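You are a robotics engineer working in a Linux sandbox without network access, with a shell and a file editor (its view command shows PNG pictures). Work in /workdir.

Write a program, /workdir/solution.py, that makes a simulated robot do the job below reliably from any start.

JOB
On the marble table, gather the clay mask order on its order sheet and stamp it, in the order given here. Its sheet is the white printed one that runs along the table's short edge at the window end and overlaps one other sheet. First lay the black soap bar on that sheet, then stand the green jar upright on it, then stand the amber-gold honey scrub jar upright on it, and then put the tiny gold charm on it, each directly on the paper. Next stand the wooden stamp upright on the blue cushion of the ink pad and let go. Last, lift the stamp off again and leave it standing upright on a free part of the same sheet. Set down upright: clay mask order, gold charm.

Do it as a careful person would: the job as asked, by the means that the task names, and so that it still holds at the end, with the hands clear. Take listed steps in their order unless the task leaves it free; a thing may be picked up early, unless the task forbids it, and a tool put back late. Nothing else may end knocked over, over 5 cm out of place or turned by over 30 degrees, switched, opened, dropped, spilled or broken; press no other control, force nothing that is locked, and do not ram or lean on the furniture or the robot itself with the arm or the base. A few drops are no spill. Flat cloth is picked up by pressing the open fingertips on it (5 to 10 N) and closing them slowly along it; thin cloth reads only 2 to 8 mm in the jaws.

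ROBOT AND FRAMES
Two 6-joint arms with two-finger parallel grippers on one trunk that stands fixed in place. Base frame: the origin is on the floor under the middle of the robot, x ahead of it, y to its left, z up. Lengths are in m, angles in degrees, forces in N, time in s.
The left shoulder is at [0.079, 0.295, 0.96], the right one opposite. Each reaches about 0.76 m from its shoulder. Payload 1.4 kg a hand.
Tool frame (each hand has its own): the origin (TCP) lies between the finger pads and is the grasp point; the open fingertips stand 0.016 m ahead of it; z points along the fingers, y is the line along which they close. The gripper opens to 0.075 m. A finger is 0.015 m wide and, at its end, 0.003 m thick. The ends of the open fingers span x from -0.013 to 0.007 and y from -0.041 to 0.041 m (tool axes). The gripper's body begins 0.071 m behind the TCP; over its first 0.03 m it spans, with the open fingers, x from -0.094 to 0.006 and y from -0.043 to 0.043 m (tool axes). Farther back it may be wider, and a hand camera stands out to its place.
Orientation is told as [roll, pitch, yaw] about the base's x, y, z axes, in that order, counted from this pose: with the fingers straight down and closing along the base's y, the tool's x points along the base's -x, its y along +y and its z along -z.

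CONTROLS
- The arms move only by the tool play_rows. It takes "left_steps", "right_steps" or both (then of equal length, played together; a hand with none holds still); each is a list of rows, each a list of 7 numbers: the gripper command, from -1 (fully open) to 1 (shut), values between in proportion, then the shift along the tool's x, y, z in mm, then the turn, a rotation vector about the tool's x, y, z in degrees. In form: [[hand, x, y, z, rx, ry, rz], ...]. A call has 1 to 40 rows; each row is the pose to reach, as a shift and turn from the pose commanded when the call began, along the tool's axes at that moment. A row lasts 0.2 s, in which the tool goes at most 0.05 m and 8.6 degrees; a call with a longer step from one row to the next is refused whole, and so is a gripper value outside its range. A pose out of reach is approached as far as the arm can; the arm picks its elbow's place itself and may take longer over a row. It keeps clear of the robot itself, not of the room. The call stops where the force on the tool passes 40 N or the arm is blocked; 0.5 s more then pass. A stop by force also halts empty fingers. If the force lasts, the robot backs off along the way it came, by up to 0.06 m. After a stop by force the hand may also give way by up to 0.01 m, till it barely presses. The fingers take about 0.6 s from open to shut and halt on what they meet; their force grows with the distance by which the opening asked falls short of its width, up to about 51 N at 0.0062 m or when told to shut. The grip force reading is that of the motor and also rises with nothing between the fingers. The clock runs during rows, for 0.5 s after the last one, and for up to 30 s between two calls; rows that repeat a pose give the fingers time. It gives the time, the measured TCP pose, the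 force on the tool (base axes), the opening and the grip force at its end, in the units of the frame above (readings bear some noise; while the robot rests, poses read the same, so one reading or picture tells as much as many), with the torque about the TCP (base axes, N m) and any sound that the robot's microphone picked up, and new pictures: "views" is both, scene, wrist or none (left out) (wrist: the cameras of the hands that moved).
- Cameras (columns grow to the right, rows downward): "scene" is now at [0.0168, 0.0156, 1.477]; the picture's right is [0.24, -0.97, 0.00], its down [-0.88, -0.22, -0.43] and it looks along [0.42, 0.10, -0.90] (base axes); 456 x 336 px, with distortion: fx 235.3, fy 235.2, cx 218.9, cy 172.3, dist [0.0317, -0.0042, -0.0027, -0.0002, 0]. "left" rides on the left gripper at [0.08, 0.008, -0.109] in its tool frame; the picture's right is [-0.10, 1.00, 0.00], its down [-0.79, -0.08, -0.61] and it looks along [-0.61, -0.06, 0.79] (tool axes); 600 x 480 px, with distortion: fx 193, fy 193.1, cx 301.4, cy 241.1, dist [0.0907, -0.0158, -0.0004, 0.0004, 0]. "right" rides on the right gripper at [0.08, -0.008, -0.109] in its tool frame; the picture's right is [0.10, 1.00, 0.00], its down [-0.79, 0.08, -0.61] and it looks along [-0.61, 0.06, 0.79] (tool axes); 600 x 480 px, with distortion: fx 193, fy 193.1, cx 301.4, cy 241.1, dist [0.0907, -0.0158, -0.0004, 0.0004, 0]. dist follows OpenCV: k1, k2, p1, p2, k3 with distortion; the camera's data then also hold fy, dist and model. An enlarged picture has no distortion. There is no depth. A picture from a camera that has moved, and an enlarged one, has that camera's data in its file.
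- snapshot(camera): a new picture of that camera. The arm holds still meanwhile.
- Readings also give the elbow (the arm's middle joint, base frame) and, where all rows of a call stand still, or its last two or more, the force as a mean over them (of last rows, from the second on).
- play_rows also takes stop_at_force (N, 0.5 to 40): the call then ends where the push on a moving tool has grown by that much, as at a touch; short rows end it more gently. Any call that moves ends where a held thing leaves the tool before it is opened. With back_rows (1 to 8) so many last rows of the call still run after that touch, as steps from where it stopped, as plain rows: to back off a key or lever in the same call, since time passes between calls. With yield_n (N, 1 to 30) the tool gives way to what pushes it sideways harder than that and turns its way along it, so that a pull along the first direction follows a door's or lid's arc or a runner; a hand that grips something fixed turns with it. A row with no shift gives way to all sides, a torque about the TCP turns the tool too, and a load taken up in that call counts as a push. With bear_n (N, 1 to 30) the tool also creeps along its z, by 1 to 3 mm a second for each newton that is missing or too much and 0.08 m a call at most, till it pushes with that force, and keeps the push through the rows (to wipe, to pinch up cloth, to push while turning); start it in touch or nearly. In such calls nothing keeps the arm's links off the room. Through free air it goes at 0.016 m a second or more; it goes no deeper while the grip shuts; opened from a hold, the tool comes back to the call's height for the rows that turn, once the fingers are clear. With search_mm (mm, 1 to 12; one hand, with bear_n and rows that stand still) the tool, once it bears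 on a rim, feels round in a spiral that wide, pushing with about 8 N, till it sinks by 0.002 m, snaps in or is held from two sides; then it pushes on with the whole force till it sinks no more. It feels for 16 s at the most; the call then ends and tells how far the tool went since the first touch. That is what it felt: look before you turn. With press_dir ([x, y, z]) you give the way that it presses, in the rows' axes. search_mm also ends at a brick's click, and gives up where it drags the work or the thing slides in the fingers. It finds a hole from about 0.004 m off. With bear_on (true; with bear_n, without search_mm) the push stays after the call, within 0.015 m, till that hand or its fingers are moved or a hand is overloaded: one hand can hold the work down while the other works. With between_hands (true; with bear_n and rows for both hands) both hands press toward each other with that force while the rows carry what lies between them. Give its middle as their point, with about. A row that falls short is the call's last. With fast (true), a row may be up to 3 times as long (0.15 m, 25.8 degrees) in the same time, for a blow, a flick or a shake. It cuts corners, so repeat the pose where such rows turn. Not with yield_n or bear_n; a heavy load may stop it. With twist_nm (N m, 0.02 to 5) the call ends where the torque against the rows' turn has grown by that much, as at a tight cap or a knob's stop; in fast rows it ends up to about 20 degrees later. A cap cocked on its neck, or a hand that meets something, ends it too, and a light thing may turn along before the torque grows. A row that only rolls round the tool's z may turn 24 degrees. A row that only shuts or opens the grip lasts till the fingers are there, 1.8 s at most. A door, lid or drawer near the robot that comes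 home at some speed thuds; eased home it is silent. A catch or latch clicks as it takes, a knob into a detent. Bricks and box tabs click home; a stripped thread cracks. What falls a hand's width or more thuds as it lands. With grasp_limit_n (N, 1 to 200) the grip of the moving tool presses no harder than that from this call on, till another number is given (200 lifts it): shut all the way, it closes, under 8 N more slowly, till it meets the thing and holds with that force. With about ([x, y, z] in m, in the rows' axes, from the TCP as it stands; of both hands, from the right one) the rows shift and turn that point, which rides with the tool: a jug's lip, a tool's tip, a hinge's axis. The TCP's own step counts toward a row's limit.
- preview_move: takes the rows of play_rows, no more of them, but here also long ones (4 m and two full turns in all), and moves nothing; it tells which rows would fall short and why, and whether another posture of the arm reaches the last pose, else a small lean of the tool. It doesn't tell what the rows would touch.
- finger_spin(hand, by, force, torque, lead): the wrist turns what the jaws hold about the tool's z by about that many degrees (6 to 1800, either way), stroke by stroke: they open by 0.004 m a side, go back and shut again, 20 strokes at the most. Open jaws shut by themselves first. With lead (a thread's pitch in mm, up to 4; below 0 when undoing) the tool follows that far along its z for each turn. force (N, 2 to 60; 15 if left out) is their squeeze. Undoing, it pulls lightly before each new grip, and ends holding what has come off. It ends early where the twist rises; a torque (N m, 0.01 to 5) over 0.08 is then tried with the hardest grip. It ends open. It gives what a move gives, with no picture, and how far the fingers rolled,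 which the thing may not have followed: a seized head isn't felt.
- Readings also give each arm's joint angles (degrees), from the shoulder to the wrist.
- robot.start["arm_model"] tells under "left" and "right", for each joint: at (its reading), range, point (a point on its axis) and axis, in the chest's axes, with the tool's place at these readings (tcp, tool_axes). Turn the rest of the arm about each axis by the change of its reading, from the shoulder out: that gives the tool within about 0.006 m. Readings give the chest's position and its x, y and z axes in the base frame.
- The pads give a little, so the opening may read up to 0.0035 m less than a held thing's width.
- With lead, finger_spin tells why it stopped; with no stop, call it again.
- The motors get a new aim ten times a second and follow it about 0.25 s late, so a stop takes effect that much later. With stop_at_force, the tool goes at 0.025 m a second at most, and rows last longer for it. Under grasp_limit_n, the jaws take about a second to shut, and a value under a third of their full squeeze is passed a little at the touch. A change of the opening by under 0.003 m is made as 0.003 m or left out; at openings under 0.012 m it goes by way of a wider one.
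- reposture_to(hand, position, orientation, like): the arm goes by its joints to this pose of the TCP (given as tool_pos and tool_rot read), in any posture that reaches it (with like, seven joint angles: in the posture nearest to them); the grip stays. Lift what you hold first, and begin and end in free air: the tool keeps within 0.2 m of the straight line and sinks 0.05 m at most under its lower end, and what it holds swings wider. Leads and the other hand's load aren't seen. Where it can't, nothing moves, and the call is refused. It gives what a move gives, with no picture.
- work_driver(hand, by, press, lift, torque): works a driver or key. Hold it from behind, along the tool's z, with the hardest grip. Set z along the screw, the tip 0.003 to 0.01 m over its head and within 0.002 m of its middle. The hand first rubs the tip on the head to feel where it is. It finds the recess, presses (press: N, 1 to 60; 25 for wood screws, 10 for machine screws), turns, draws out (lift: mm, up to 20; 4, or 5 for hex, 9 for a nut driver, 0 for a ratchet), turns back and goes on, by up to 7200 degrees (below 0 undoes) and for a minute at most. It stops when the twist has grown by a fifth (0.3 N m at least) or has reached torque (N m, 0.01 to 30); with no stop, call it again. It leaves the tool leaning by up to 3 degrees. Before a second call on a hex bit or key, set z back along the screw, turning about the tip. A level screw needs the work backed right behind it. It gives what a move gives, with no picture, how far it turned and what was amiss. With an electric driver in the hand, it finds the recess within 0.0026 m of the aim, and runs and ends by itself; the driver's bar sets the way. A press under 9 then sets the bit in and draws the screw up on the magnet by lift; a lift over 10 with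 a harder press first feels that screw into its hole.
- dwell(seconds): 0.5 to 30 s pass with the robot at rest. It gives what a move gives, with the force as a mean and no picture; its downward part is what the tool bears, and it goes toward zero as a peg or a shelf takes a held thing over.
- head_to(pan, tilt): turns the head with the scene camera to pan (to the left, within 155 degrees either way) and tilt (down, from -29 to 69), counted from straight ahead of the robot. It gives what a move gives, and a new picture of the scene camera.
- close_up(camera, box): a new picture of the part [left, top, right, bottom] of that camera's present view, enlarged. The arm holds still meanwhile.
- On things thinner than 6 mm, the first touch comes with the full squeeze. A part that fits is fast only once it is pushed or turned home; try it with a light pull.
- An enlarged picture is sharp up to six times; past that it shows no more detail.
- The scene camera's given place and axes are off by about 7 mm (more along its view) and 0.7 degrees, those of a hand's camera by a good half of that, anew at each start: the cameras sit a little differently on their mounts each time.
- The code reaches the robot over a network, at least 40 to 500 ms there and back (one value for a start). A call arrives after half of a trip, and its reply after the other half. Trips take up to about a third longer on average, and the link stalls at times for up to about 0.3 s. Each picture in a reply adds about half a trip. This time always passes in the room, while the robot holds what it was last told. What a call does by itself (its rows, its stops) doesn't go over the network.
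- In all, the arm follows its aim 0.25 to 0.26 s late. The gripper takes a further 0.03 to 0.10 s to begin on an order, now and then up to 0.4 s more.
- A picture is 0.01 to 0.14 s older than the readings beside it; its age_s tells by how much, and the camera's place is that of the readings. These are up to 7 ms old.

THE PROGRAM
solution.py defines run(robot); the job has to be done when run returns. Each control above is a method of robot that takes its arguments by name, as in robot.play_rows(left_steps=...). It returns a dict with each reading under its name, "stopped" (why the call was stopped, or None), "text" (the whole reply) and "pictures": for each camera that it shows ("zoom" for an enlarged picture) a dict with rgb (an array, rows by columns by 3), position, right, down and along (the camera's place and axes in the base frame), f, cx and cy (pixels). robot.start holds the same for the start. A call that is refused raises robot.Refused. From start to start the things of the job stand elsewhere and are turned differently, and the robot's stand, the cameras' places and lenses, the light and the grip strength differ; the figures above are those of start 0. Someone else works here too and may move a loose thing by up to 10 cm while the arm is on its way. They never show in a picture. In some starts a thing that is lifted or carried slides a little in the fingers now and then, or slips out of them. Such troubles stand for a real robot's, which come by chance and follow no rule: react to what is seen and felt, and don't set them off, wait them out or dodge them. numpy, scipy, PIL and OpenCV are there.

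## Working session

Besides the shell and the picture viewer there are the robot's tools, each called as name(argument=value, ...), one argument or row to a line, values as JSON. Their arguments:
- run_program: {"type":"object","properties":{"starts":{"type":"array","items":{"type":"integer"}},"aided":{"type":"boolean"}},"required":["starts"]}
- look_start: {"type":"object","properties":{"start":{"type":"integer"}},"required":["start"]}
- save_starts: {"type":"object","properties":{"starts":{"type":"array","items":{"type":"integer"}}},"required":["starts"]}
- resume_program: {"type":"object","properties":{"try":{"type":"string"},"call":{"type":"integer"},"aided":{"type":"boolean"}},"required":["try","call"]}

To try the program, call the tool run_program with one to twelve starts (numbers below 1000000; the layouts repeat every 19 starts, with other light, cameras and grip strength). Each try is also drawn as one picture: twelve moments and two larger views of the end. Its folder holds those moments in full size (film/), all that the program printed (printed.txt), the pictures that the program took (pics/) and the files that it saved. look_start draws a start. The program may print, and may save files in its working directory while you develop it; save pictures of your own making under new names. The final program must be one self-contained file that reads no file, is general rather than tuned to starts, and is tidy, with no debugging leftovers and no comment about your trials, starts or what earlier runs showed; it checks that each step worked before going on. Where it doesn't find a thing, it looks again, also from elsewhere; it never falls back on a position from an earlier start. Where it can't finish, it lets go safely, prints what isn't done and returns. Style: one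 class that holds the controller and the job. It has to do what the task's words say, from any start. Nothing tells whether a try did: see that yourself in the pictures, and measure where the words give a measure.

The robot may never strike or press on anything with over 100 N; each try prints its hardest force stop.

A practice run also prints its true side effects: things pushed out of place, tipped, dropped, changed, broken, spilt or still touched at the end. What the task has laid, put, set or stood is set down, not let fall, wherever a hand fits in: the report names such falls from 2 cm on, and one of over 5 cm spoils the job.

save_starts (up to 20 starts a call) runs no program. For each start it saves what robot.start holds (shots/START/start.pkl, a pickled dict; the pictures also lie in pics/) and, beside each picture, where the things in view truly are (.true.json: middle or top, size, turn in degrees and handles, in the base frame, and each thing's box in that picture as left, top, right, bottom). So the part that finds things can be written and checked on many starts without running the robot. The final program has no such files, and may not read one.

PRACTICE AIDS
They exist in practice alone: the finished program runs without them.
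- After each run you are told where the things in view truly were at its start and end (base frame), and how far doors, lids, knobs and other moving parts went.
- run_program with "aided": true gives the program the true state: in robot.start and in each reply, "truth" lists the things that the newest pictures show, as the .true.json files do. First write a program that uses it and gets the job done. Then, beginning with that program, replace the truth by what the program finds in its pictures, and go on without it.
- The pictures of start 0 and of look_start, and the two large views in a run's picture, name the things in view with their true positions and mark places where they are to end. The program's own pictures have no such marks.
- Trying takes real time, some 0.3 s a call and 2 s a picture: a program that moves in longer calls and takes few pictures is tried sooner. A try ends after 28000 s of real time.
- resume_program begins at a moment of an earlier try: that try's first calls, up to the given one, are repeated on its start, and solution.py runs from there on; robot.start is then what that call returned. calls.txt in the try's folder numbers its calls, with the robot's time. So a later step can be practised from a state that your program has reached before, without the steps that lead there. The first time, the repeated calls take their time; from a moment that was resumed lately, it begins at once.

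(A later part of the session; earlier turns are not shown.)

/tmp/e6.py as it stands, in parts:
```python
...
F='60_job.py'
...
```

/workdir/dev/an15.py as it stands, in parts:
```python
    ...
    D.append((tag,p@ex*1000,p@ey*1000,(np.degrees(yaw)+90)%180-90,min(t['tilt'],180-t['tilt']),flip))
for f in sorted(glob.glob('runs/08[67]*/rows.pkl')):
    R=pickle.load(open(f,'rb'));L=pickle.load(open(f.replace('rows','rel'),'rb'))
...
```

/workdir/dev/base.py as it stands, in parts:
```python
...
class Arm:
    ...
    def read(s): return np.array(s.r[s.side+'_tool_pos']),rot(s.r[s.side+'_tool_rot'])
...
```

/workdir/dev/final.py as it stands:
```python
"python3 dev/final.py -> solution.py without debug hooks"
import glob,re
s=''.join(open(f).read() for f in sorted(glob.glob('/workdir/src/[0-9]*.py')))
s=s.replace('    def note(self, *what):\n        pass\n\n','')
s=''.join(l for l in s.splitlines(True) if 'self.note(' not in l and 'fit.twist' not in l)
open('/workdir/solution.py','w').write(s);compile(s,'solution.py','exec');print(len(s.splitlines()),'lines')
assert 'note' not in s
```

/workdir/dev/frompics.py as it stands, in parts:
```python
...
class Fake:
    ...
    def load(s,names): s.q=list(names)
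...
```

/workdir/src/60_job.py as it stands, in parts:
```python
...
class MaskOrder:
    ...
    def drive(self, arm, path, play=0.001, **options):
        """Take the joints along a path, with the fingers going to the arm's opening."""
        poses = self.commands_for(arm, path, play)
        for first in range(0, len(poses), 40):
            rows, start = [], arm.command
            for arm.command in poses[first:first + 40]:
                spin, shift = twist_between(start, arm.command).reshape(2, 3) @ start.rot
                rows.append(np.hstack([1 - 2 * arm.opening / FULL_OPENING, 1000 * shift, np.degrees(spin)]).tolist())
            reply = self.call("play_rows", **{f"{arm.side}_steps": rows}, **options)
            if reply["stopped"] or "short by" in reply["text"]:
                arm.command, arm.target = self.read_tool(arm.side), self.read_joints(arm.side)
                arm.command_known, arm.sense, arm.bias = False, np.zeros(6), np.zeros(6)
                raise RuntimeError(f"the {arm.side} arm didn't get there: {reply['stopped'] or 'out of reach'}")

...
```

run_program(
  starts=[221,222,223,224,227,228,230,231,232,234,235,243],
  aided=true,
)

```text
start 221: the program ran to its end; ended at 525 s after 279 calls; force stops 0; side effects: none; picture: runs/091_start221/film.png
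truly, at the start (base frame, m): soap bar middle [0.712, -0.252, 0.772], turned 60.0 degrees; clay mask order sheet middle [0.599, 0.056, 0.76], its own corners [[0.571, 0.236, 0.76], [0.42, 0.09, 0.76], [0.626, -0.123, 0.76], [0.777, 0.022, 0.76]], 100% lying open; clay mask jar middle [0.495, -0.057, 0.784], turned -135.0 degrees; scrub jar middle [0.431, 0.007, 0.786], turned -135.0 degrees; rubber stamp middle [0.448, 0.255, 0.798], turned -92.0 degrees; ink pad top [0.349, 0.146, 0.774], turned -135.0 degrees; ink pad middle [0.374, 0.12, 0.768], turned -135.0 degrees; jar lid middle [0.431, 0.007, 0.809], turned -135.0 degrees; jar lid middle [0.495, -0.057, 0.805], turned -135.0 degrees; jar lid middle [0.491, 0.371, 0.807], turned -120.0 degrees; cream jar middle [0.491, 0.371, 0.785], turned -120.0 degrees
truly, at the end (base frame, m): soap bar middle [0.629, -0.023, 0.772], turned 48.0 degrees; clay mask order sheet middle [0.61, 0.057, 0.76], its own corners [[0.575, 0.236, 0.76], [0.43, 0.083, 0.76], [0.646, -0.121, 0.76], [0.79, 0.031, 0.76]], 100% lying open; clay mask jar middle [0.495, -0.057, 0.784], turned -135.0 degrees; scrub jar middle [0.431, 0.007, 0.786], turned -135.0 degrees; small gold charm middle [0.576, -0.153, 0.769], turned 102.0 degrees; rubber stamp middle [0.448, 0.255, 0.798], turned -92.0 degrees; ink pad top [0.353, 0.144, 0.774], turned -135.0 degrees; jar lid middle [0.491, 0.371, 0.807], turned -120.0 degrees; cream jar middle [0.491, 0.371, 0.785], turned -120.0 degrees
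hold left 0.0 gap 126 dist 256 z 1.4 cmd -7.0
hold left 0.0 gap 99 dist 221 z 2.1 cmd -7.0
14 kicks [(8, 6, 7)] creep [0, 15, 12, 12, 25, 9, 1, 8, 3, 1, 0, 2, 0, 9]

start 222: the program ran to its end; ended at 482 s after 263 calls; force stops 0; side effects: none; picture: runs/091_start222/film.png
truly, at the start (base frame, m): soap bar middle [0.638, -0.256, 0.772], turned -93.0 degrees; clay mask order sheet middle [0.563, 0.021, 0.76], its own corners [[0.536, 0.201, 0.76], [0.385, 0.055, 0.76], [0.591, -0.159, 0.76], [0.742, -0.013, 0.76]], 100% lying open; clay mask jar middle [0.46, -0.092, 0.784], turned -135.0 degrees; scrub jar middle [0.396, -0.028, 0.786], turned -135.0 degrees; small gold charm middle [0.542, -0.151, 0.769], turned 60.0 degrees; rubber stamp middle [0.432, 0.158, 0.798], turned -120.0 degrees; ink pad top [0.32, 0.086, 0.774], turned 50.0 degrees; ink pad middle [0.292, 0.109, 0.768], turned 50.0 degrees; jar lid middle [0.396, -0.028, 0.809], turned -135.0 degrees; jar lid middle [0.456, 0.336, 0.807], turned -120.0 degrees; jar lid middle [0.46, -0.092, 0.805], turned -135.0 degrees; cream jar middle [0.456, 0.336, 0.785], turned -120.0 degrees
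truly, at the end (base frame, m): soap bar middle [0.489, 0.041, 0.772], turned -87.0 degrees; clay mask order sheet middle [0.574, 0.022, 0.76], its own corners [[0.538, 0.2, 0.76], [0.394, 0.047, 0.76], [0.611, -0.156, 0.76], [0.755, -0.003, 0.76]], 100% lying open; clay mask jar middle [0.46, -0.092, 0.784], turned -135.0 degrees; scrub jar middle [0.396, -0.028, 0.786], turned -135.0 degrees; small gold charm middle [0.542, -0.151, 0.769], turned 60.0 degrees; rubber stamp middle [0.432, 0.158, 0.798], turned -120.0 degrees; ink pad top [0.32, 0.086, 0.774], turned 50.0 degrees; jar lid middle [0.456, 0.336, 0.807], turned -120.0 degrees; cream jar middle [0.456, 0.336, 0.785], turned -120.0 degrees
hold left 0.0 gap 107 dist 244 z 1.0 cmd -7.0
! w 4 (right hand): the held thing left the tool; the commanded pose is now the measured one
Setback: the left arm didn't get there: stopped in row 1 (right hand): the held thing left the tool; the commanded pose is now the measured one.
hold left 0.0 gap 101 dist 247 z -0.2 cmd -7.0
! w 6 (right hand): the held thing left the tool; the commanded pose is now the measured one
! no spot
9 kicks [(8, 8, 2)] creep [0, 1, 4, 7, 9, 11, 9, 1, 2]

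start 223: the program ran to its end; ended at 240 s after 127 calls; force stops 0; side effects: soap bar tipped; picture: runs/091_start223/film.png
truly, at the start (base frame, m): soap bar middle [0.69, -0.313, 0.772], turned 134.0 degrees; clay mask order sheet middle [0.599, -0.014, 0.76], its own corners [[0.571, 0.165, 0.76], [0.42, 0.02, 0.76], [0.626, -0.194, 0.76], [0.777, -0.048, 0.76]], 100% lying open; clay mask jar middle [0.495, -0.127, 0.784], turned -135.0 degrees; scrub jar middle [0.431, -0.064, 0.786], turned -135.0 degrees; rubber stamp middle [0.416, 0.25, 0.798], turned 125.0 degrees; ink pad top [0.244, 0.153, 0.774], turned -105.0 degrees; ink pad middle [0.279, 0.144, 0.768], turned -105.0 degrees; jar lid middle [0.431, -0.064, 0.809], turned -135.0 degrees; jar lid middle [0.491, 0.301, 0.807], turned -120.0 degrees; cream jar middle [0.491, 0.301, 0.785], turned -120.0 degrees; jar lid middle [0.495, -0.127, 0.805], turned -135.0 degrees
truly, at the end (base frame, m): soap bar middle [0.581, -0.045, 0.788], turned 128.0 degrees; clay mask order sheet middle [0.612, -0.014, 0.76], its own corners [[0.598, 0.167, 0.76], [0.437, 0.033, 0.76], [0.627, -0.195, 0.76], [0.788, -0.061, 0.76]], 100% lying open; clay mask jar middle [0.495, -0.127, 0.784], turned -135.0 degrees; scrub jar middle [0.431, -0.064, 0.786], turned -135.0 degrees; small gold charm middle [0.701, -0.18, 0.769], turned 96.0 degrees; rubber stamp middle [0.416, 0.25, 0.798], turned 125.0 degrees; ink pad top [0.244, 0.153, 0.774], turned -105.0 degrees; jar lid middle [0.491, 0.301, 0.807], turned -120.0 degrees; cream jar middle [0.491, 0.301, 0.785], turned -120.0 degrees; ink pad middle [0.279, 0.144, 0.768], turned -105.0 degrees
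! the left arm didn't get there: out of reach
hold right 3.2 gap 61 dist 135 z 7.2 cmd -7.0
! the left arm didn't get there: out of reach
Setback: the left arm didn't get there: out of reach.
Setback: the left arm didn't get there: out of reach.
2 kicks [] creep [1, 8]

start 224: the program ran to its end; ended at 454 s after 258 calls; force stops 0; side effects: soap bar tipped; picture: runs/091_start224/film.png
truly, at the start (base frame, m): soap bar middle [0.692, -0.232, 0.772], turned -114.0 degrees; clay mask order sheet middle [0.634, 0.021, 0.76], its own corners [[0.607, 0.201, 0.76], [0.455, 0.055, 0.76], [0.662, -0.159, 0.76], [0.813, -0.013, 0.76]], 100% lying open; clay mask jar middle [0.53, -0.092, 0.784], turned -135.0 degrees; scrub jar middle [0.467, -0.028, 0.786], turned -135.0 degrees; rubber stamp middle [0.448, 0.248, 0.798], turned -1.0 degrees; ink pad top [0.343, 0.102, 0.774], turned -9.0 degrees; ink pad middle [0.349, 0.138, 0.768], turned -9.0 degrees; jar lid middle [0.467, -0.028, 0.809], turned -135.0 degrees; jar lid middle [0.527, 0.336, 0.807], turned -120.0 degrees; cream jar middle [0.527, 0.336, 0.785], turned -120.0 degrees; jar lid middle [0.53, -0.092, 0.805], turned -135.0 degrees
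truly, at the end (base frame, m): soap bar middle [0.683, -0.062, 0.788], turned -118.0 degrees; clay mask order sheet middle [0.645, 0.025, 0.76], its own corners [[0.624, 0.206, 0.76], [0.468, 0.066, 0.76], [0.665, -0.156, 0.76], [0.822, -0.016, 0.76]], 100% lying open; clay mask jar middle [0.53, -0.092, 0.784], turned -135.0 degrees; scrub jar middle [0.467, -0.028, 0.786], turned -135.0 degrees; small gold charm middle [0.614, -0.201, 0.769], turned 81.0 degrees; rubber stamp middle [0.448, 0.248, 0.798], turned -1.0 degrees; ink pad top [0.343, 0.102, 0.774], turned -9.0 degrees; jar lid middle [0.527, 0.336, 0.807], turned -120.0 degrees; cream jar middle [0.527, 0.336, 0.785], turned -120.0 degrees
hold left 0.0 gap 110 dist 246 z 2.8 cmd -7.0
hold left 0.0 gap 106 dist 224 z 3.2 cmd -7.0
hold left 0.0 gap 100 dist 228 z 2.9 cmd -7.0
11 kicks [(2, 22, 2), (5, 6, 2), (10, 28, 88)] creep [0, 6, 7, 1, 6, 18, 0, 1, 1, 7, 4]

start 227: the program ran to its end; ended at 422 s after 228 calls; force stops 0; side effects: none; picture: runs/091_start227/film.png
truly, at the start (base frame, m): soap bar middle [0.528, -0.204, 0.772], turned -104.0 degrees; clay mask order sheet middle [0.663, 0.016, 0.76], its own corners [[0.771, 0.163, 0.76], [0.561, 0.167, 0.76], [0.555, -0.13, 0.76], [0.765, -0.134, 0.76]], 100% lying open; clay mask jar middle [0.51, 0.01, 0.784], turned 180.0 degrees; scrub jar middle [0.51, 0.1, 0.786], turned 180.0 degrees; small gold charm middle [0.546, -0.103, 0.769], turned -133.0 degrees; rubber stamp middle [0.661, 0.315, 0.798], turned 21.0 degrees; ink pad top [0.5, 0.292, 0.774], turned -89.0 degrees; jar lid middle [0.51, 0.1, 0.809], turned 180.0 degrees; ink pad middle [0.536, 0.293, 0.768], turned -89.0 degrees; jar lid middle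 [0.51, 0.01, 0.805], turned 180.0 degrees
truly, at the end (base frame, m): soap bar middle [0.608, -0.054, 0.772], turned -106.0 degrees; clay mask order sheet middle [0.662, 0.016, 0.76], its own corners [[0.775, 0.159, 0.76], [0.565, 0.17, 0.76], [0.549, -0.126, 0.761], [0.759, -0.138, 0.76]], 100% lying open; clay mask jar middle [0.51, 0.01, 0.784], turned 180.0 degrees; scrub jar middle [0.51, 0.1, 0.786], turned 180.0 degrees; rubber stamp middle [0.661, 0.315, 0.798], turned 21.0 degrees; ink pad top [0.5, 0.292, 0.774], turned -89.0 degrees; ink pad middle [0.536, 0.293, 0.768], turned -89.0 degrees
hold left 0.1 gap 110 dist 200 z 4.2 cmd -7.0
! the right arm didn't get there: out of reach
Setback: the right arm didn't get there: out of reach.
Setback: the right arm didn't get there: out of reach.
hold left 0.1 gap 139 dist 217 z 4.2 cmd -7.0
! the right arm didn't get there: out of reach
Setback: the right arm didn't get there: out of reach.
Setback: the right arm didn't get there: out of reach.
hold left 0.0 gap 109 dist 207 z 3.3 cmd -7.0
! the right arm didn't get there: out of reach
Setback: the right arm didn't get there: out of reach.
Setback: the right arm didn't get there: out of reach.
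5 kicks [] creep [0, 1, 2, 0, 2]

start 228: the program ran to its end; ended at 145 s after 62 calls; force stops 0; side effects: soap bar tipped; soap bar was dropped, not set down; soap bar was let fall 5 cm into its place; picture: runs/091_start228/film.png
truly, at the start (base frame, m): soap bar middle [0.608, -0.16, 0.772], turned -173.0 degrees; clay mask order sheet middle [0.563, 0.092, 0.76], its own corners [[0.536, 0.272, 0.76], [0.385, 0.126, 0.76], [0.591, -0.088, 0.76], [0.742, 0.058, 0.76]], 100% lying open; clay mask jar middle [0.46, -0.021, 0.784], turned -135.0 degrees; scrub jar middle [0.396, 0.043, 0.786], turned -135.0 degrees; small gold charm middle [0.663, -0.045, 0.769], turned -175.0 degrees; rubber stamp middle [0.45, 0.252, 0.798], turned -35.0 degrees; ink pad top [0.347, 0.137, 0.774], turned 53.0 degrees; ink pad middle [0.318, 0.158, 0.768], turned 53.0 degrees; jar lid middle [0.46, -0.021, 0.805], turned -135.0 degrees; jar lid middle [0.396, 0.043, 0.809], turned -135.0 degrees; jar lid middle [0.456, 0.407, 0.807], turned -120.0 degrees; cream jar middle [0.456, 0.407, 0.785], turned -120.0 degrees
truly, at the end (base frame, m): soap bar middle [0.66, 0.018, 0.788], turned 168.0 degrees; clay mask order sheet middle [0.564, 0.092, 0.76], its own corners [[0.536, 0.272, 0.76], [0.385, 0.125, 0.76], [0.592, -0.088, 0.76], [0.743, 0.059, 0.76]], 100% lying open; clay mask jar middle [0.46, -0.021, 0.784], turned -135.0 degrees; scrub jar middle [0.396, 0.043, 0.786], turned -135.0 degrees; rubber stamp middle [0.45, 0.252, 0.798], turned -35.0 degrees; ink pad top [0.347, 0.137, 0.774], turned 53.0 degrees; jar lid middle [0.456, 0.407, 0.807], turned -120.0 degrees; cream jar middle [0.456, 0.407, 0.785], turned -120.0 degrees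; ink pad middle [0.318, 0.158, 0.768], turned 53.0 degrees
hold left 0.0 gap 120 dist 245 z -0.1 cmd -7.0
1 kicks [(0, 76, 89)] creep [1]

start 230: the program ran to its end; ended at 370 s after 211 calls; force stops 0; side effects: soap bar tipped; picture: runs/091_start230/film.png
truly, at the start (base frame, m): soap bar middle [0.664, -0.206, 0.772], turned -65.0 degrees; clay mask order sheet middle [0.599, 0.056, 0.76], its own corners [[0.571, 0.236, 0.76], [0.42, 0.09, 0.76], [0.626, -0.123, 0.76], [0.777, 0.022, 0.76]], 100% lying open; clay mask jar middle [0.495, -0.057, 0.784], turned -135.0 degrees; scrub jar middle [0.431, 0.007, 0.786], turned -135.0 degrees; small gold charm middle [0.573, -0.12, 0.769], turned 159.0 degrees; rubber stamp middle [0.467, 0.273, 0.798], turned -117.0 degrees; ink pad top [0.335, 0.133, 0.774], turned -139.0 degrees; ink pad middle [0.359, 0.106, 0.768], turned -139.0 degrees; jar lid middle [0.431, 0.007, 0.809], turned -135.0 degrees; jar lid middle [0.495, -0.057, 0.805], turned -135.0 degrees; jar lid middle [0.491, 0.371, 0.807], turned -120.0 degrees; cream jar middle [0.491, 0.371, 0.785], turned -120.0 degrees
truly, at the end (base frame, m): soap bar middle [0.524, 0.027, 0.788], turned -23.0 degrees; clay mask order sheet middle [0.598, 0.057, 0.76], its own corners [[0.571, 0.237, 0.76], [0.42, 0.091, 0.76], [0.626, -0.123, 0.76], [0.777, 0.023, 0.76]], 100% lying open; clay mask jar middle [0.495, -0.057, 0.784], turned -135.0 degrees; scrub jar middle [0.431, 0.007, 0.786], turned -135.0 degrees; small gold charm middle [0.573, -0.12, 0.769], turned 159.0 degrees; rubber stamp middle [0.467, 0.273, 0.798], turned -117.0 degrees; ink pad top [0.335, 0.133, 0.774], turned -139.0 degrees; jar lid middle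 [0.491, 0.371, 0.807], turned -120.0 degrees; cream jar middle [0.491, 0.371, 0.785], turned -120.0 degrees
hold left 4.4 gap 51 dist 164 z -0.4 cmd -7.0
hold right 10.1 gap 25 dist 146 z 4.5 cmd -7.0
9 kicks [(5, 12, 6), (8, 35, 89)] creep [1, 2, 1, 2, 0, 0, 1, 0, 2]

start 231: the program ran to its end; ended at 272 s after 150 calls; force stops 0; side effects: soap bar tipped; soap bar was let fall 2 cm into its place; picture: runs/091_start231/film.png
truly, at the start (base frame, m): soap bar middle [0.72, -0.178, 0.772], turned 8.0 degrees; clay mask order sheet middle [0.634, 0.092, 0.76], its own corners [[0.607, 0.272, 0.76], [0.455, 0.126, 0.76], [0.662, -0.088, 0.76], [0.813, 0.058, 0.76]], 100% lying open; clay mask jar middle [0.53, -0.021, 0.784], turned -135.0 degrees; scrub jar middle [0.467, 0.043, 0.786], turned -135.0 degrees; small gold charm middle [0.629, -0.113, 0.769], turned -108.0 degrees; rubber stamp middle [0.449, 0.303, 0.798], turned 62.0 degrees; ink pad top [0.371, 0.23, 0.774], turned -145.0 degrees; ink pad middle [0.392, 0.201, 0.768], turned -145.0 degrees; jar lid middle [0.467, 0.043, 0.809], turned -135.0 degrees; jar lid middle [0.527, 0.407, 0.807], turned -120.0 degrees; cream jar middle [0.527, 0.407, 0.785], turned -120.0 degrees; jar lid middle [0.53, -0.021, 0.805], turned -135.0 degrees
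truly, at the end (base frame, m): soap bar middle [0.743, 0.088, 0.8], turned 8.0 degrees; clay mask order sheet middle [0.644, 0.092, 0.76], its own corners [[0.612, 0.271, 0.76], [0.464, 0.122, 0.76], [0.676, -0.087, 0.76], [0.823, 0.063, 0.76]], 100% lying open; clay mask jar middle [0.53, -0.021, 0.784], turned -135.0 degrees; scrub jar middle [0.467, 0.043, 0.786], turned -135.0 degrees; small gold charm middle [0.629, -0.113, 0.769], turned -108.0 degrees; rubber stamp middle [0.449, 0.303, 0.798], turned 62.0 degrees; ink pad top [0.371, 0.23, 0.774], turned -145.0 degrees; jar lid middle [0.527, 0.407, 0.807], turned -120.0 degrees; cream jar middle [0.527, 0.407, 0.785], turned -120.0 degrees; ink pad middle [0.392, 0.201, 0.768], turned -145.0 degrees
hold left 0.0 gap 100 dist 227 z 2.6 cmd -7.0
7 kicks [(6, 115, 88)] creep [1, 1, 2, 1, 3, 1, 3]

start 232: the program ran to its end; ended at 432 s after 206 calls; force stops 0; side effects: soap bar tipped; soap bar was let fall 4 cm into its place; picture: runs/091_start232/film.png
truly, at the start (base frame, m): soap bar middle [0.655, -0.261, 0.772], turned 16.0 degrees; clay mask order sheet middle [0.599, -0.014, 0.76], its own corners [[0.571, 0.165, 0.76], [0.42, 0.02, 0.76], [0.626, -0.194, 0.76], [0.777, -0.048, 0.76]], 100% lying open; clay mask jar middle [0.495, -0.127, 0.784], turned -135.0 degrees; scrub jar middle [0.431, -0.064, 0.786], turned -135.0 degrees; small gold charm middle [0.591, -0.211, 0.769], turned 27.0 degrees; rubber stamp middle [0.44, 0.136, 0.798], turned 131.0 degrees; ink pad top [0.286, 0.147, 0.774], turned -149.0 degrees; ink pad middle [0.304, 0.116, 0.768], turned -149.0 degrees; jar lid middle [0.431, -0.064, 0.809], turned -135.0 degrees; jar lid middle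 [0.495, -0.127, 0.805], turned -135.0 degrees; jar lid middle [0.491, 0.301, 0.807], turned -120.0 degrees; cream jar middle [0.491, 0.301, 0.785], turned -120.0 degrees
truly, at the end (base frame, m): soap bar middle [0.623, -0.088, 0.788], turned -51.0 degrees; clay mask order sheet middle [0.614, -0.016, 0.76], its own corners [[0.574, 0.162, 0.76], [0.433, 0.006, 0.76], [0.653, -0.193, 0.76], [0.794, -0.038, 0.76]], 100% lying open; clay mask jar middle [0.495, -0.127, 0.784], turned -135.0 degrees; scrub jar middle [0.431, -0.064, 0.786], turned -135.0 degrees; small gold charm middle [0.591, -0.211, 0.769], turned 27.0 degrees; rubber stamp middle [0.44, 0.136, 0.798], turned 131.0 degrees; ink pad top [0.286, 0.147, 0.774], turned -149.0 degrees; jar lid middle [0.491, 0.301, 0.807], turned -120.0 degrees; cream jar middle [0.491, 0.301, 0.785], turned -120.0 degrees; ink pad middle [0.304, 0.116, 0.768], turned -149.0 degrees
hold left 0.1 gap 102 dist 211 z 4.2 cmd -7.0
hold left 5.1 gap 48 dist 183 z 4.0 cmd -7.0
hold right 2.8 gap 69 dist 137 z 5.3 cmd -7.0
7 kicks [(0, 27, 118), (5, 9, 3), (6, 68, 89)] creep [1, 1, 6, 2, 2, 5, 1]

start 234: the program ran to its end; ended at 371 s after 194 calls; force stops 0; side effects: none; picture: runs/091_start234/film.png
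truly, at the start (base frame, m): soap bar middle [0.651, -0.211, 0.772], turned 15.0 degrees; clay mask order sheet middle [0.599, 0.056, 0.76], its own corners [[0.571, 0.236, 0.76], [0.42, 0.09, 0.76], [0.626, -0.123, 0.76], [0.777, 0.022, 0.76]], 100% lying open; clay mask jar middle [0.495, -0.057, 0.784], turned -135.0 degrees; scrub jar middle [0.431, 0.007, 0.786], turned -135.0 degrees; small gold charm middle [0.57, -0.116, 0.769], turned 100.0 degrees; rubber stamp middle [0.455, 0.203, 0.798], turned -85.0 degrees; ink pad top [0.331, 0.151, 0.774], turned -146.0 degrees; ink pad middle [0.351, 0.121, 0.768], turned -146.0 degrees; jar lid middle [0.431, 0.007, 0.809], turned -135.0 degrees; jar lid middle [0.491, 0.371, 0.807], turned -120.0 degrees; cream jar middle [0.491, 0.371, 0.785], turned -120.0 degrees; jar lid middle [0.495, -0.057, 0.805], turned -135.0 degrees
truly, at the end (base frame, m): soap bar middle [0.613, -0.026, 0.772], turned 153.0 degrees; clay mask order sheet middle [0.605, 0.058, 0.76], its own corners [[0.578, 0.238, 0.76], [0.427, 0.092, 0.76], [0.632, -0.122, 0.76], [0.784, 0.024, 0.76]], 100% lying open; clay mask jar middle [0.495, -0.057, 0.784], turned -135.0 degrees; scrub jar middle [0.431, 0.007, 0.786], turned -135.0 degrees; small gold charm middle [0.57, -0.116, 0.769], turned 100.0 degrees; rubber stamp middle [0.455, 0.203, 0.798], turned -85.0 degrees; ink pad top [0.332, 0.153, 0.774], turned -144.0 degrees; jar lid middle [0.491, 0.371, 0.807], turned -120.0 degrees; cream jar middle [0.491, 0.371, 0.785], turned -120.0 degrees
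! the soap is not where it was
hold left 0.1 gap 101 dist 226 z 1.7 cmd -7.0
! the right arm didn't get there: out of reach
Setback: the right arm didn't get there: out of reach.
Setback: the right arm didn't get there: out of reach.
hold left 0.0 gap 127 dist 219 z 2.3 cmd -7.0
hold left 0.0 gap 112 dist 248 z 2.2 cmd -7.0
! no spot
3 kicks [(1, 86, 179), (2, 46, 2)] creep [0, 4, 1]

start 235: the program ran to its end; ended at 271 s after 148 calls; force stops 0; side effects: soap bar tipped; picture: runs/091_start235/film.png
truly, at the start (base frame, m): soap bar middle [0.506, -0.24, 0.772], turned -39.0 degrees; clay mask order sheet middle [0.663, 0.016, 0.76], its own corners [[0.771, 0.163, 0.76], [0.561, 0.167, 0.76], [0.555, -0.13, 0.76], [0.765, -0.134, 0.76]], 100% lying open; clay mask jar middle [0.51, 0.01, 0.784], turned 180.0 degrees; scrub jar middle [0.51, 0.1, 0.786], turned 180.0 degrees; small gold charm middle [0.514, -0.124, 0.769], turned 69.0 degrees; rubber stamp middle [0.663, 0.288, 0.798], turned -142.0 degrees; ink pad top [0.519, 0.244, 0.774], turned -10.0 degrees; jar lid middle [0.51, 0.1, 0.809], turned 180.0 degrees; jar lid middle [0.51, 0.01, 0.805], turned 180.0 degrees; ink pad middle [0.525, 0.28, 0.768], turned -10.0 degrees
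truly, at the end (base frame, m): soap bar middle [0.628, -0.085, 0.788], turned -71.0 degrees; clay mask order sheet middle [0.67, 0.016, 0.76], its own corners [[0.774, 0.165, 0.76], [0.564, 0.164, 0.76], [0.566, -0.133, 0.76], [0.776, -0.132, 0.76]], 100% lying open; clay mask jar middle [0.51, 0.01, 0.784], turned 180.0 degrees; scrub jar middle [0.51, 0.1, 0.786], turned 180.0 degrees; small gold charm middle [0.514, -0.124, 0.769], turned 69.0 degrees; rubber stamp middle [0.663, 0.288, 0.798], turned -142.0 degrees; ink pad top [0.519, 0.244, 0.774], turned -10.0 degrees
hold left 0.8 gap 84 dist 197 z 2.3 cmd -7.0
hold left 0.1 gap 114 dist 204 z 2.8 cmd -7.0
5 kicks [(3, 7, 2), (4, 33, 89)] creep [0, 0, 1, 7, 4]

start 243: the program ran to its end; ended at 392 s after 228 calls; force stops 0; side effects: soap bar tipped; soap bar was let fall 4 cm into its place; picture: runs/091_start243/film.png
truly, at the start (base frame, m): soap bar middle [0.692, -0.232, 0.772], turned -114.0 degrees; clay mask order sheet middle [0.634, 0.021, 0.76], its own corners [[0.607, 0.201, 0.76], [0.455, 0.055, 0.76], [0.662, -0.159, 0.76], [0.813, -0.013, 0.76]], 100% lying open; clay mask jar middle [0.53, -0.092, 0.784], turned -135.0 degrees; scrub jar middle [0.467, -0.028, 0.786], turned -135.0 degrees; rubber stamp middle [0.448, 0.248, 0.798], turned -1.0 degrees; ink pad top [0.343, 0.102, 0.774], turned -9.0 degrees; ink pad middle [0.349, 0.138, 0.768], turned -9.0 degrees; jar lid middle [0.467, -0.028, 0.809], turned -135.0 degrees; jar lid middle [0.527, 0.336, 0.807], turned -120.0 degrees; jar lid middle [0.53, -0.092, 0.805], turned -135.0 degrees; cream jar middle [0.527, 0.336, 0.785], turned -120.0 degrees
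truly, at the end (base frame, m): soap bar middle [0.702, 0.002, 0.788], turned -35.0 degrees; clay mask order sheet middle [0.642, 0.017, 0.76], its own corners [[0.616, 0.197, 0.76], [0.464, 0.053, 0.76], [0.668, -0.163, 0.76], [0.82, -0.019, 0.76]], 100% lying open; clay mask jar middle [0.53, -0.092, 0.784], turned -135.0 degrees; scrub jar middle [0.467, -0.028, 0.786], turned -135.0 degrees; small gold charm middle [0.614, -0.201, 0.769], turned 81.0 degrees; rubber stamp middle [0.448, 0.248, 0.798], turned -1.0 degrees; ink pad top [0.343, 0.102, 0.774], turned -9.0 degrees; jar lid middle [0.527, 0.336, 0.807], turned -120.0 degrees; cream jar middle [0.527, 0.336, 0.785], turned -120.0 degrees
hold left 0.1 gap 117 dist 242 z 2.3 cmd -7.0
hold left 0.0 gap 121 dist 243 z 2.0 cmd -7.0
11 kicks [(2, 6, 1), (10, 91, 89)] creep [0, 15, 10, 0, 6, 1, 8, 3, 6, 6, 4]
```

```bash
cd /workdir && cat > solution.py <<'E'
def run(robot):
    print(robot.start['text'][:1200])
    for k in range(2):
        r=robot.play_rows(right_steps=[[-0.6,0,0,0,0,0,0]]*3)
        print('--',r['text'][:700])
E
```

```text
(no output)
```

resume_program(
  try="089_start252",
  call=73,
  aided=true,
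)

```text
start 252: the program ran to its end; ended at 154 s after 2 calls; force stops 0; side effects: none; picture: runs/092_start252/film.png
truly, at the start (base frame, m): soap bar middle [0.66, -0.247, 0.772], turned -30.0 degrees; clay mask order sheet middle [0.563, 0.021, 0.76], its own corners [[0.536, 0.201, 0.76], [0.385, 0.055, 0.76], [0.591, -0.159, 0.76], [0.742, -0.013, 0.76]], 100% lying open; clay mask jar middle [0.46, -0.092, 0.784], turned -135.0 degrees; scrub jar middle [0.396, -0.028, 0.786], turned -135.0 degrees; small gold charm middle [0.539, -0.173, 0.769], turned 177.0 degrees; rubber stamp middle [0.469, 0.21, 0.798], turned -58.0 degrees; ink pad top [0.286, 0.047, 0.774], turned -45.0 degrees; ink pad middle [0.312, 0.073, 0.768], turned -45.0 degrees; jar lid middle [0.396, -0.028, 0.809], turned -135.0 degrees; jar lid middle [0.456, 0.336, 0.807], turned -120.0 degrees; jar lid middle [0.46, -0.092, 0.805], turned -135.0 degrees; cream jar middle [0.456, 0.336, 0.785], turned -120.0 degrees
truly, at the end (base frame, m): soap bar middle [0.596, -0.069, 0.772], turned -32.0 degrees; clay mask order sheet middle [0.562, 0.023, 0.76], its own corners [[0.537, 0.203, 0.76], [0.384, 0.059, 0.76], [0.588, -0.157, 0.76], [0.741, -0.013, 0.76]], 100% lying open; clay mask jar middle [0.46, -0.092, 0.784], turned -135.0 degrees; scrub jar middle [0.396, -0.028, 0.786], turned -135.0 degrees; small gold charm middle [0.539, -0.173, 0.769], turned 177.0 degrees; rubber stamp middle [0.469, 0.21, 0.798], turned -58.0 degrees; ink pad top [0.286, 0.047, 0.774], turned -45.0 degrees; jar lid middle [0.46, -0.092, 0.805], turned -135.0 degrees; bath salts order sheet middle [0.715, 0.09, 0.76], its own corners [[0.68, -0.089, 0.76], [0.894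, 0.117, 0.76], [0.749, 0.268, 0.76], [0.535, 0.062, 0.76]], 100% lying open; jar lid middle [0.396, -0.028, 0.809], turned -135.0 degrees; packed mailer middle [0.855, -0.196, 0.782], turned -135.0 degrees; ink pad middle [0.312, 0.073, 0.768], turned -45.0 degrees; jar lid middle [0.456, 0.336, 0.807], turned -120.0 degrees; cream jar middle [0.456, 0.336, 0.785], turned -120.0 degrees; placemat middle [0.692, 0.329, 0.762], its own corners [[0.608, 0.551, 0.762], [0.544, 0.325, 0.762], [0.62, 0.102, 0.763], [0.817, 0.323, 0.762]], 100% lying open; packed mailer middle [1.004, 0.054, 0.803], turned -135.0 degrees
clock: 151.6
left_tool_pos: [0.2193, 0.4989, 0.9988]
left_tool_rot: [-0.1, 0.5, 45.7]
left_force: [0.0, 0.2, 0.7]
left_mean force: [0.06, -0.15, 0.24]
left_wrist_torque: [0.03, 0.04, -0.01]
left_opening: 0.075
left_grip_force: 0.1
left_joint angles: [-50.5, 6.4, 0.0, 93.7, 80.5, 89.9, -4.8]
left_elbow: [0.0911, 0.3379, 1.222]
right_tool_pos: [0.5956, -0.0635, 0.79]
right_tool_rot: [8.2, -49.1, -40.0]
right_force: [-4.2, -3.6, 0.3]
right_mean force: [-4.78, -3.78, 0.35]
right_wrist_torque: [-0.01, -0.02, -0.02]
right_opening: 0.0605
right_grip_force: 0.0
right_joint angles: [32.0, 62.4, 0.0, 61.5, 26.5, 131.9, 56.7]
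right_elbow: [0.2751, -0.1649, 1.0821]
right hand out of reach, approached as far as the arm can: row 1 (row 1: the arm can't take that pose from this posture; short by 0.0 m and 4.0 degrees)
right joints allow a turn about the tool's z of: [60.0, -180.0]
chest position: [0.0001, 0.0001, 0.9601]
chest axes: [[1.0, 0.0, 0.0], [0.0, 1.0, 0.0], [0.0, 0.0, 1.0]]
head pan, tilt: [0.0, 52.0]
-- clock: 152.7
left_tool_pos: [0.2193, 0.4989, 0.9988]
left_tool_rot: [-0.1, 0.5, 45.7]
left_force: [-0.8, 0.5, -0.8]
left_mean force: [-0.07, 0.01, 0.27]
left_wrist_torque: [0.02, 0.02, -0.01]
left_opening: 0.075
left_grip_force: 0.0
left_joint angles: [-50.5, 6.4, 0.0, 93.7, 80.5, 89.9, -4.8]
left_elbow: [0.0911, 0.3379, 1.222]
right_tool_pos: [0.5956, -0.0635, 0.7901]
right_tool_rot: [8.2, -49.1, -40.0]
right_force: [-4.4, -4.4, 0.3]
right_mean force: [-4.49, -3.06, 0.15]
right_wrist_torque: [-0.01, -0.05, 0.02]
right_opening: 0.0605
right_grip_force: 0.1
right_joint angles: [32.0, 62.4, 0.0, 61.5, 26.5, 131.9, 56.7]
right_elbow: [0.2751, -0.1649, 1.0821]
right joints allow a turn about the
-- clock: 153.9
left_tool_pos: [0.2193, 0.4989, 0.9988]
left_tool_rot: [-0.1, 0.5, 45.7]
left_force: [-0.1, -0.8, -0.3]
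left_mean force: [0.12, -0.08, 0.2]
left_wrist_torque: [0.04, -0.01, -0.02]
left_opening: 0.075
left_grip_force: 0.1
left_joint angles: [-50.5, 6.4, 0.0, 93.7, 80.5, 89.9, -4.8]
left_elbow: [0.0911, 0.3379, 1.222]
right_tool_pos: [0.5957, -0.0634, 0.7902]
right_tool_rot: [8.2, -49.1, -40.0]
right_force: [-4.0, -2.5, 0.6]
right_mean force: [-4.09, -3.33, 0.28]
right_wrist_torque: [-0.01, -0.01, -0.03]
right_opening: 0.0605
right_grip_force: 0.1
right_joint angles: [32.0, 62.4, 0.0, 61.5, 26.5, 131.9, 56.7]
right_elbow: [0.2751, -0.1649, 1.0821]
right joints allow a turn about t
```

```bash
cd /workdir && cat > solution.py <<'E'
def run(robot):
    def show(tag,r):
        print(tag,r['right_tool_pos'],r['right_tool_rot'],r['right_opening'],r['stopped'],[l for l in r['text'].split('\n') if 'short' in l])
    show('start',robot.start)
    for g in (-0.6,-0.7,-0.8,-0.9):
        show(g,robot.play_rows(right_steps=[[g,0,0,0,0,0,0]]*3))
    show('up',robot.play_rows(right_steps=[[-0.9,0,0,-10*k,0,0,0] for k in (1,2,3,4,4,4)]))
    show('open',robot.play_rows(right_steps=[[-1,0,0,0,0,0,0]]*3))
E
```

```text
(no output)
```

resume_program(
  try="089_start252",
  call=72,
  aided=true,
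)

```text
start 252: the program ran to its end; ended at 159 s after 6 calls; force stops 0; side effects: mask jar/cap is still touched; picture: runs/093_start252/film.png
truly, at the start (base frame, m): soap bar middle [0.66, -0.247, 0.772], turned -30.0 degrees; clay mask order sheet middle [0.563, 0.021, 0.76], its own corners [[0.536, 0.201, 0.76], [0.385, 0.055, 0.76], [0.591, -0.159, 0.76], [0.742, -0.013, 0.76]], 100% lying open; clay mask jar middle [0.46, -0.092, 0.784], turned -135.0 degrees; scrub jar middle [0.396, -0.028, 0.786], turned -135.0 degrees; small gold charm middle [0.539, -0.173, 0.769], turned 177.0 degrees; rubber stamp middle [0.469, 0.21, 0.798], turned -58.0 degrees; ink pad top [0.286, 0.047, 0.774], turned -45.0 degrees; ink pad middle [0.312, 0.073, 0.768], turned -45.0 degrees; jar lid middle [0.396, -0.028, 0.809], turned -135.0 degrees; jar lid middle [0.456, 0.336, 0.807], turned -120.0 degrees; jar lid middle [0.46, -0.092, 0.805], turned -135.0 degrees; cream jar middle [0.456, 0.336, 0.785], turned -120.0 degrees
truly, at the end (base frame, m): soap bar middle [0.574, -0.065, 0.772], turned -44.0 degrees; clay mask order sheet middle [0.56, 0.033, 0.76], its own corners [[0.574, 0.214, 0.76], [0.394, 0.106, 0.76], [0.547, -0.149, 0.76], [0.727, -0.041, 0.76]], 100% lying open; clay mask jar middle [0.459, -0.092, 0.784], turned -135.0 degrees; scrub jar middle [0.396, -0.028, 0.786], turned -135.0 degrees; small gold charm middle [0.539, -0.173, 0.769], turned 177.0 degrees; rubber stamp middle [0.469, 0.21, 0.798], turned -58.0 degrees; ink pad top [0.286, 0.047, 0.774], turned -45.0 degrees; jar lid middle [0.459, -0.092, 0.805], turned -135.0 degrees; jar lid middle [0.396, -0.028, 0.809], turned -135.0 degrees; bath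 salts order sheet middle [0.714, 0.089, 0.76], its own corners [[0.68, -0.089, 0.76], [0.894, 0.117, 0.76], [0.749, 0.268, 0.76], [0.535, 0.062, 0.76]], 100% lying open; ink pad middle [0.312, 0.073, 0.768], turned -45.0 degrees; packed mailer middle [0.855, -0.196, 0.782], turned -135.0 degrees; jar lid middle [0.456, 0.336, 0.807], turned -120.0 degrees; cream jar middle [0.456, 0.336, 0.785], turned -120.0 degrees; placemat middle [0.692, 0.329, 0.762], its own corners [[0.608, 0.551, 0.762], [0.544, 0.325, 0.762], [0.62, 0.102, 0.763], [0.817, 0.323, 0.762]], 100% lying open
start [0.5956, -0.062, 0.7893] [8.5, -49.1, -40.0] 0.0555 None []
-0.6 [0.5957, -0.0639, 0.79] [8.2, -49.1, -40.0] 0.0595 None ["right hand out of reach, approached as far as the arm can: row 1 (row 1: the arm can't take that pose from this posture; short by 0.0 m and 4.0 degrees)"]
-0.7 [0.5956, -0.063, 0.7902] [8.3, -49.2, -40.0] 0.0635 None []
-0.8 [0.5957, -0.063, 0.7902] [8.3, -49.2, -40.0] 0.0675 None []
-0.9 [0.5957, -0.063, 0.7903] [8.3, -49.2, -40.0] 0.0715 None []
up [0.5584, -0.0508, 0.7887] [7.9, -49.6, -39.8] 0.0715 None []
open [0.5572, -0.0513, 0.7889] [8.0, -49.6, -39.8] 0.0745 None []
```

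```bash
cd /workdir && cp dev/solution_v089.py solution.py && sed -i "s#runs/08\[67\]\*/rows.pkl#runs/0[89][671]*/rows.pkl#" dev/an15.py && python3 dev/an15.py | head -1 && python3 - <<'E'
import pickle,numpy as np
D=pickle.load(open('/tmp/D.pkl','rb'))
X=np.array([d[1:6] for d in D],float);F=X[:,4]>0
a=np.radians(X[:,2]);U=np.c_[np.cos(a),np.sin(a)];V=np.c_[-np.sin(a),np.cos(a)]
def cross(P):
    d=P[None]-X[:,None,:2];u=np.abs((d*U[:,None]).sum(-1))-40;v=np.abs((d*V[:,None]).sum(-1))-27.5
    return np.minimum(u,v).min(1)
P=np.array([(x,y) for x in(-105,105) for y in(-148.5,148.5)])
m=cross(P)
for lo,hi in((-50,-10),(-10,0),(0,5),(5,10),(10,15),(15,20),(20,100)):
    k=(m>=lo)&(m<hi);print('corner gap',lo,hi,F[k].sum(),'/',k.sum())
for lo,hi in((0,3),(3,6),(6,12),(12,30),(30,60),(60,78),(78,91)):
    k=(np.abs(X[:,2])>=lo)&(np.abs(X[:,2])<hi);print('yaw',lo,hi,F[k].sum(),'/',k.sum())
C=np.array([[40,27.5],[-40,27.5],[-40,-27.5],[40,-27.5]])
W=X[:,None,:2]+C[None,:,:1]*U[:,None]+C[None,:,1:]*V[:,None]
e=np.minimum(105-np.abs(W[...,0]),148.5-np.abs(W[...,1])).min(1)
for lo,hi in((-99,0),(0,8),(8,14),(14,18),(18,22),(22,30),(30,99)):
    k=(e>=lo)&(e<hi);print('edge room',lo,hi,F[k].sum(),'/',k.sum())
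for t in range(4):
    k=np.minimum(X[:,3],3)==t;print('tilt',t,F[k].sum(),'/',k.sum())
E
```

```text
421 36
corner gap -50 -10 7 / 120
corner gap -10 0 5 / 49
corner gap 0 5 4 / 42
corner gap 5 10 4 / 63
corner gap 10 15 6 / 63
corner gap 15 20 6 / 53
corner gap 20 100 4 / 31
yaw 0 3 8 / 109
yaw 3 6 7 / 83
yaw 6 12 4 / 62
yaw 12 30 2 / 23
yaw 30 60 2 / 12
yaw 60 78 5 / 74
yaw 78 91 8 / 58
edge room -99 0 0 / 30
edge room 0 8 1 / 20
edge room 8 14 6 / 92
edge room 14 18 11 / 111
edge room 18 22 8 / 83
edge room 22 30 8 / 63
edge room 30 99 2 / 22
tilt 0 4 / 148
tilt 1 12 / 153
tilt 2 15 / 84
tilt 3 5 / 36
```

```bash
cd /workdir && cp -r src src_bak10 && python3 - <<'E'
p='src/60_job.py';s=open(p).read()
old='''            if reply["stopped"] or "short by" in reply["text"]:
'''
new='''            moving = np.ptp(path, axis=0).any()  # a hand that stands and presses may also read as short of its pose
            if reply["stopped"] or (moving and "short by" in reply["text"]):
'''
assert s.count(old)==1
open(p,'w').write(s.replace(old,new))
E
python3 dev/final.py && diff solution.py dev/solution_v089.py; cp solution.py dev/solution_v094.py; awk 'length>124' solution.py | wc -l
```

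```text
1460 lines
999,1000c999
<             moving = np.ptp(path, axis=0).any()  # a hand that stands and presses may also read as short of its pose
<             if reply["stopped"] or (moving and "short by" in reply["text"]):
---
>             if reply["stopped"] or "short by" in reply["text"]:
0
```

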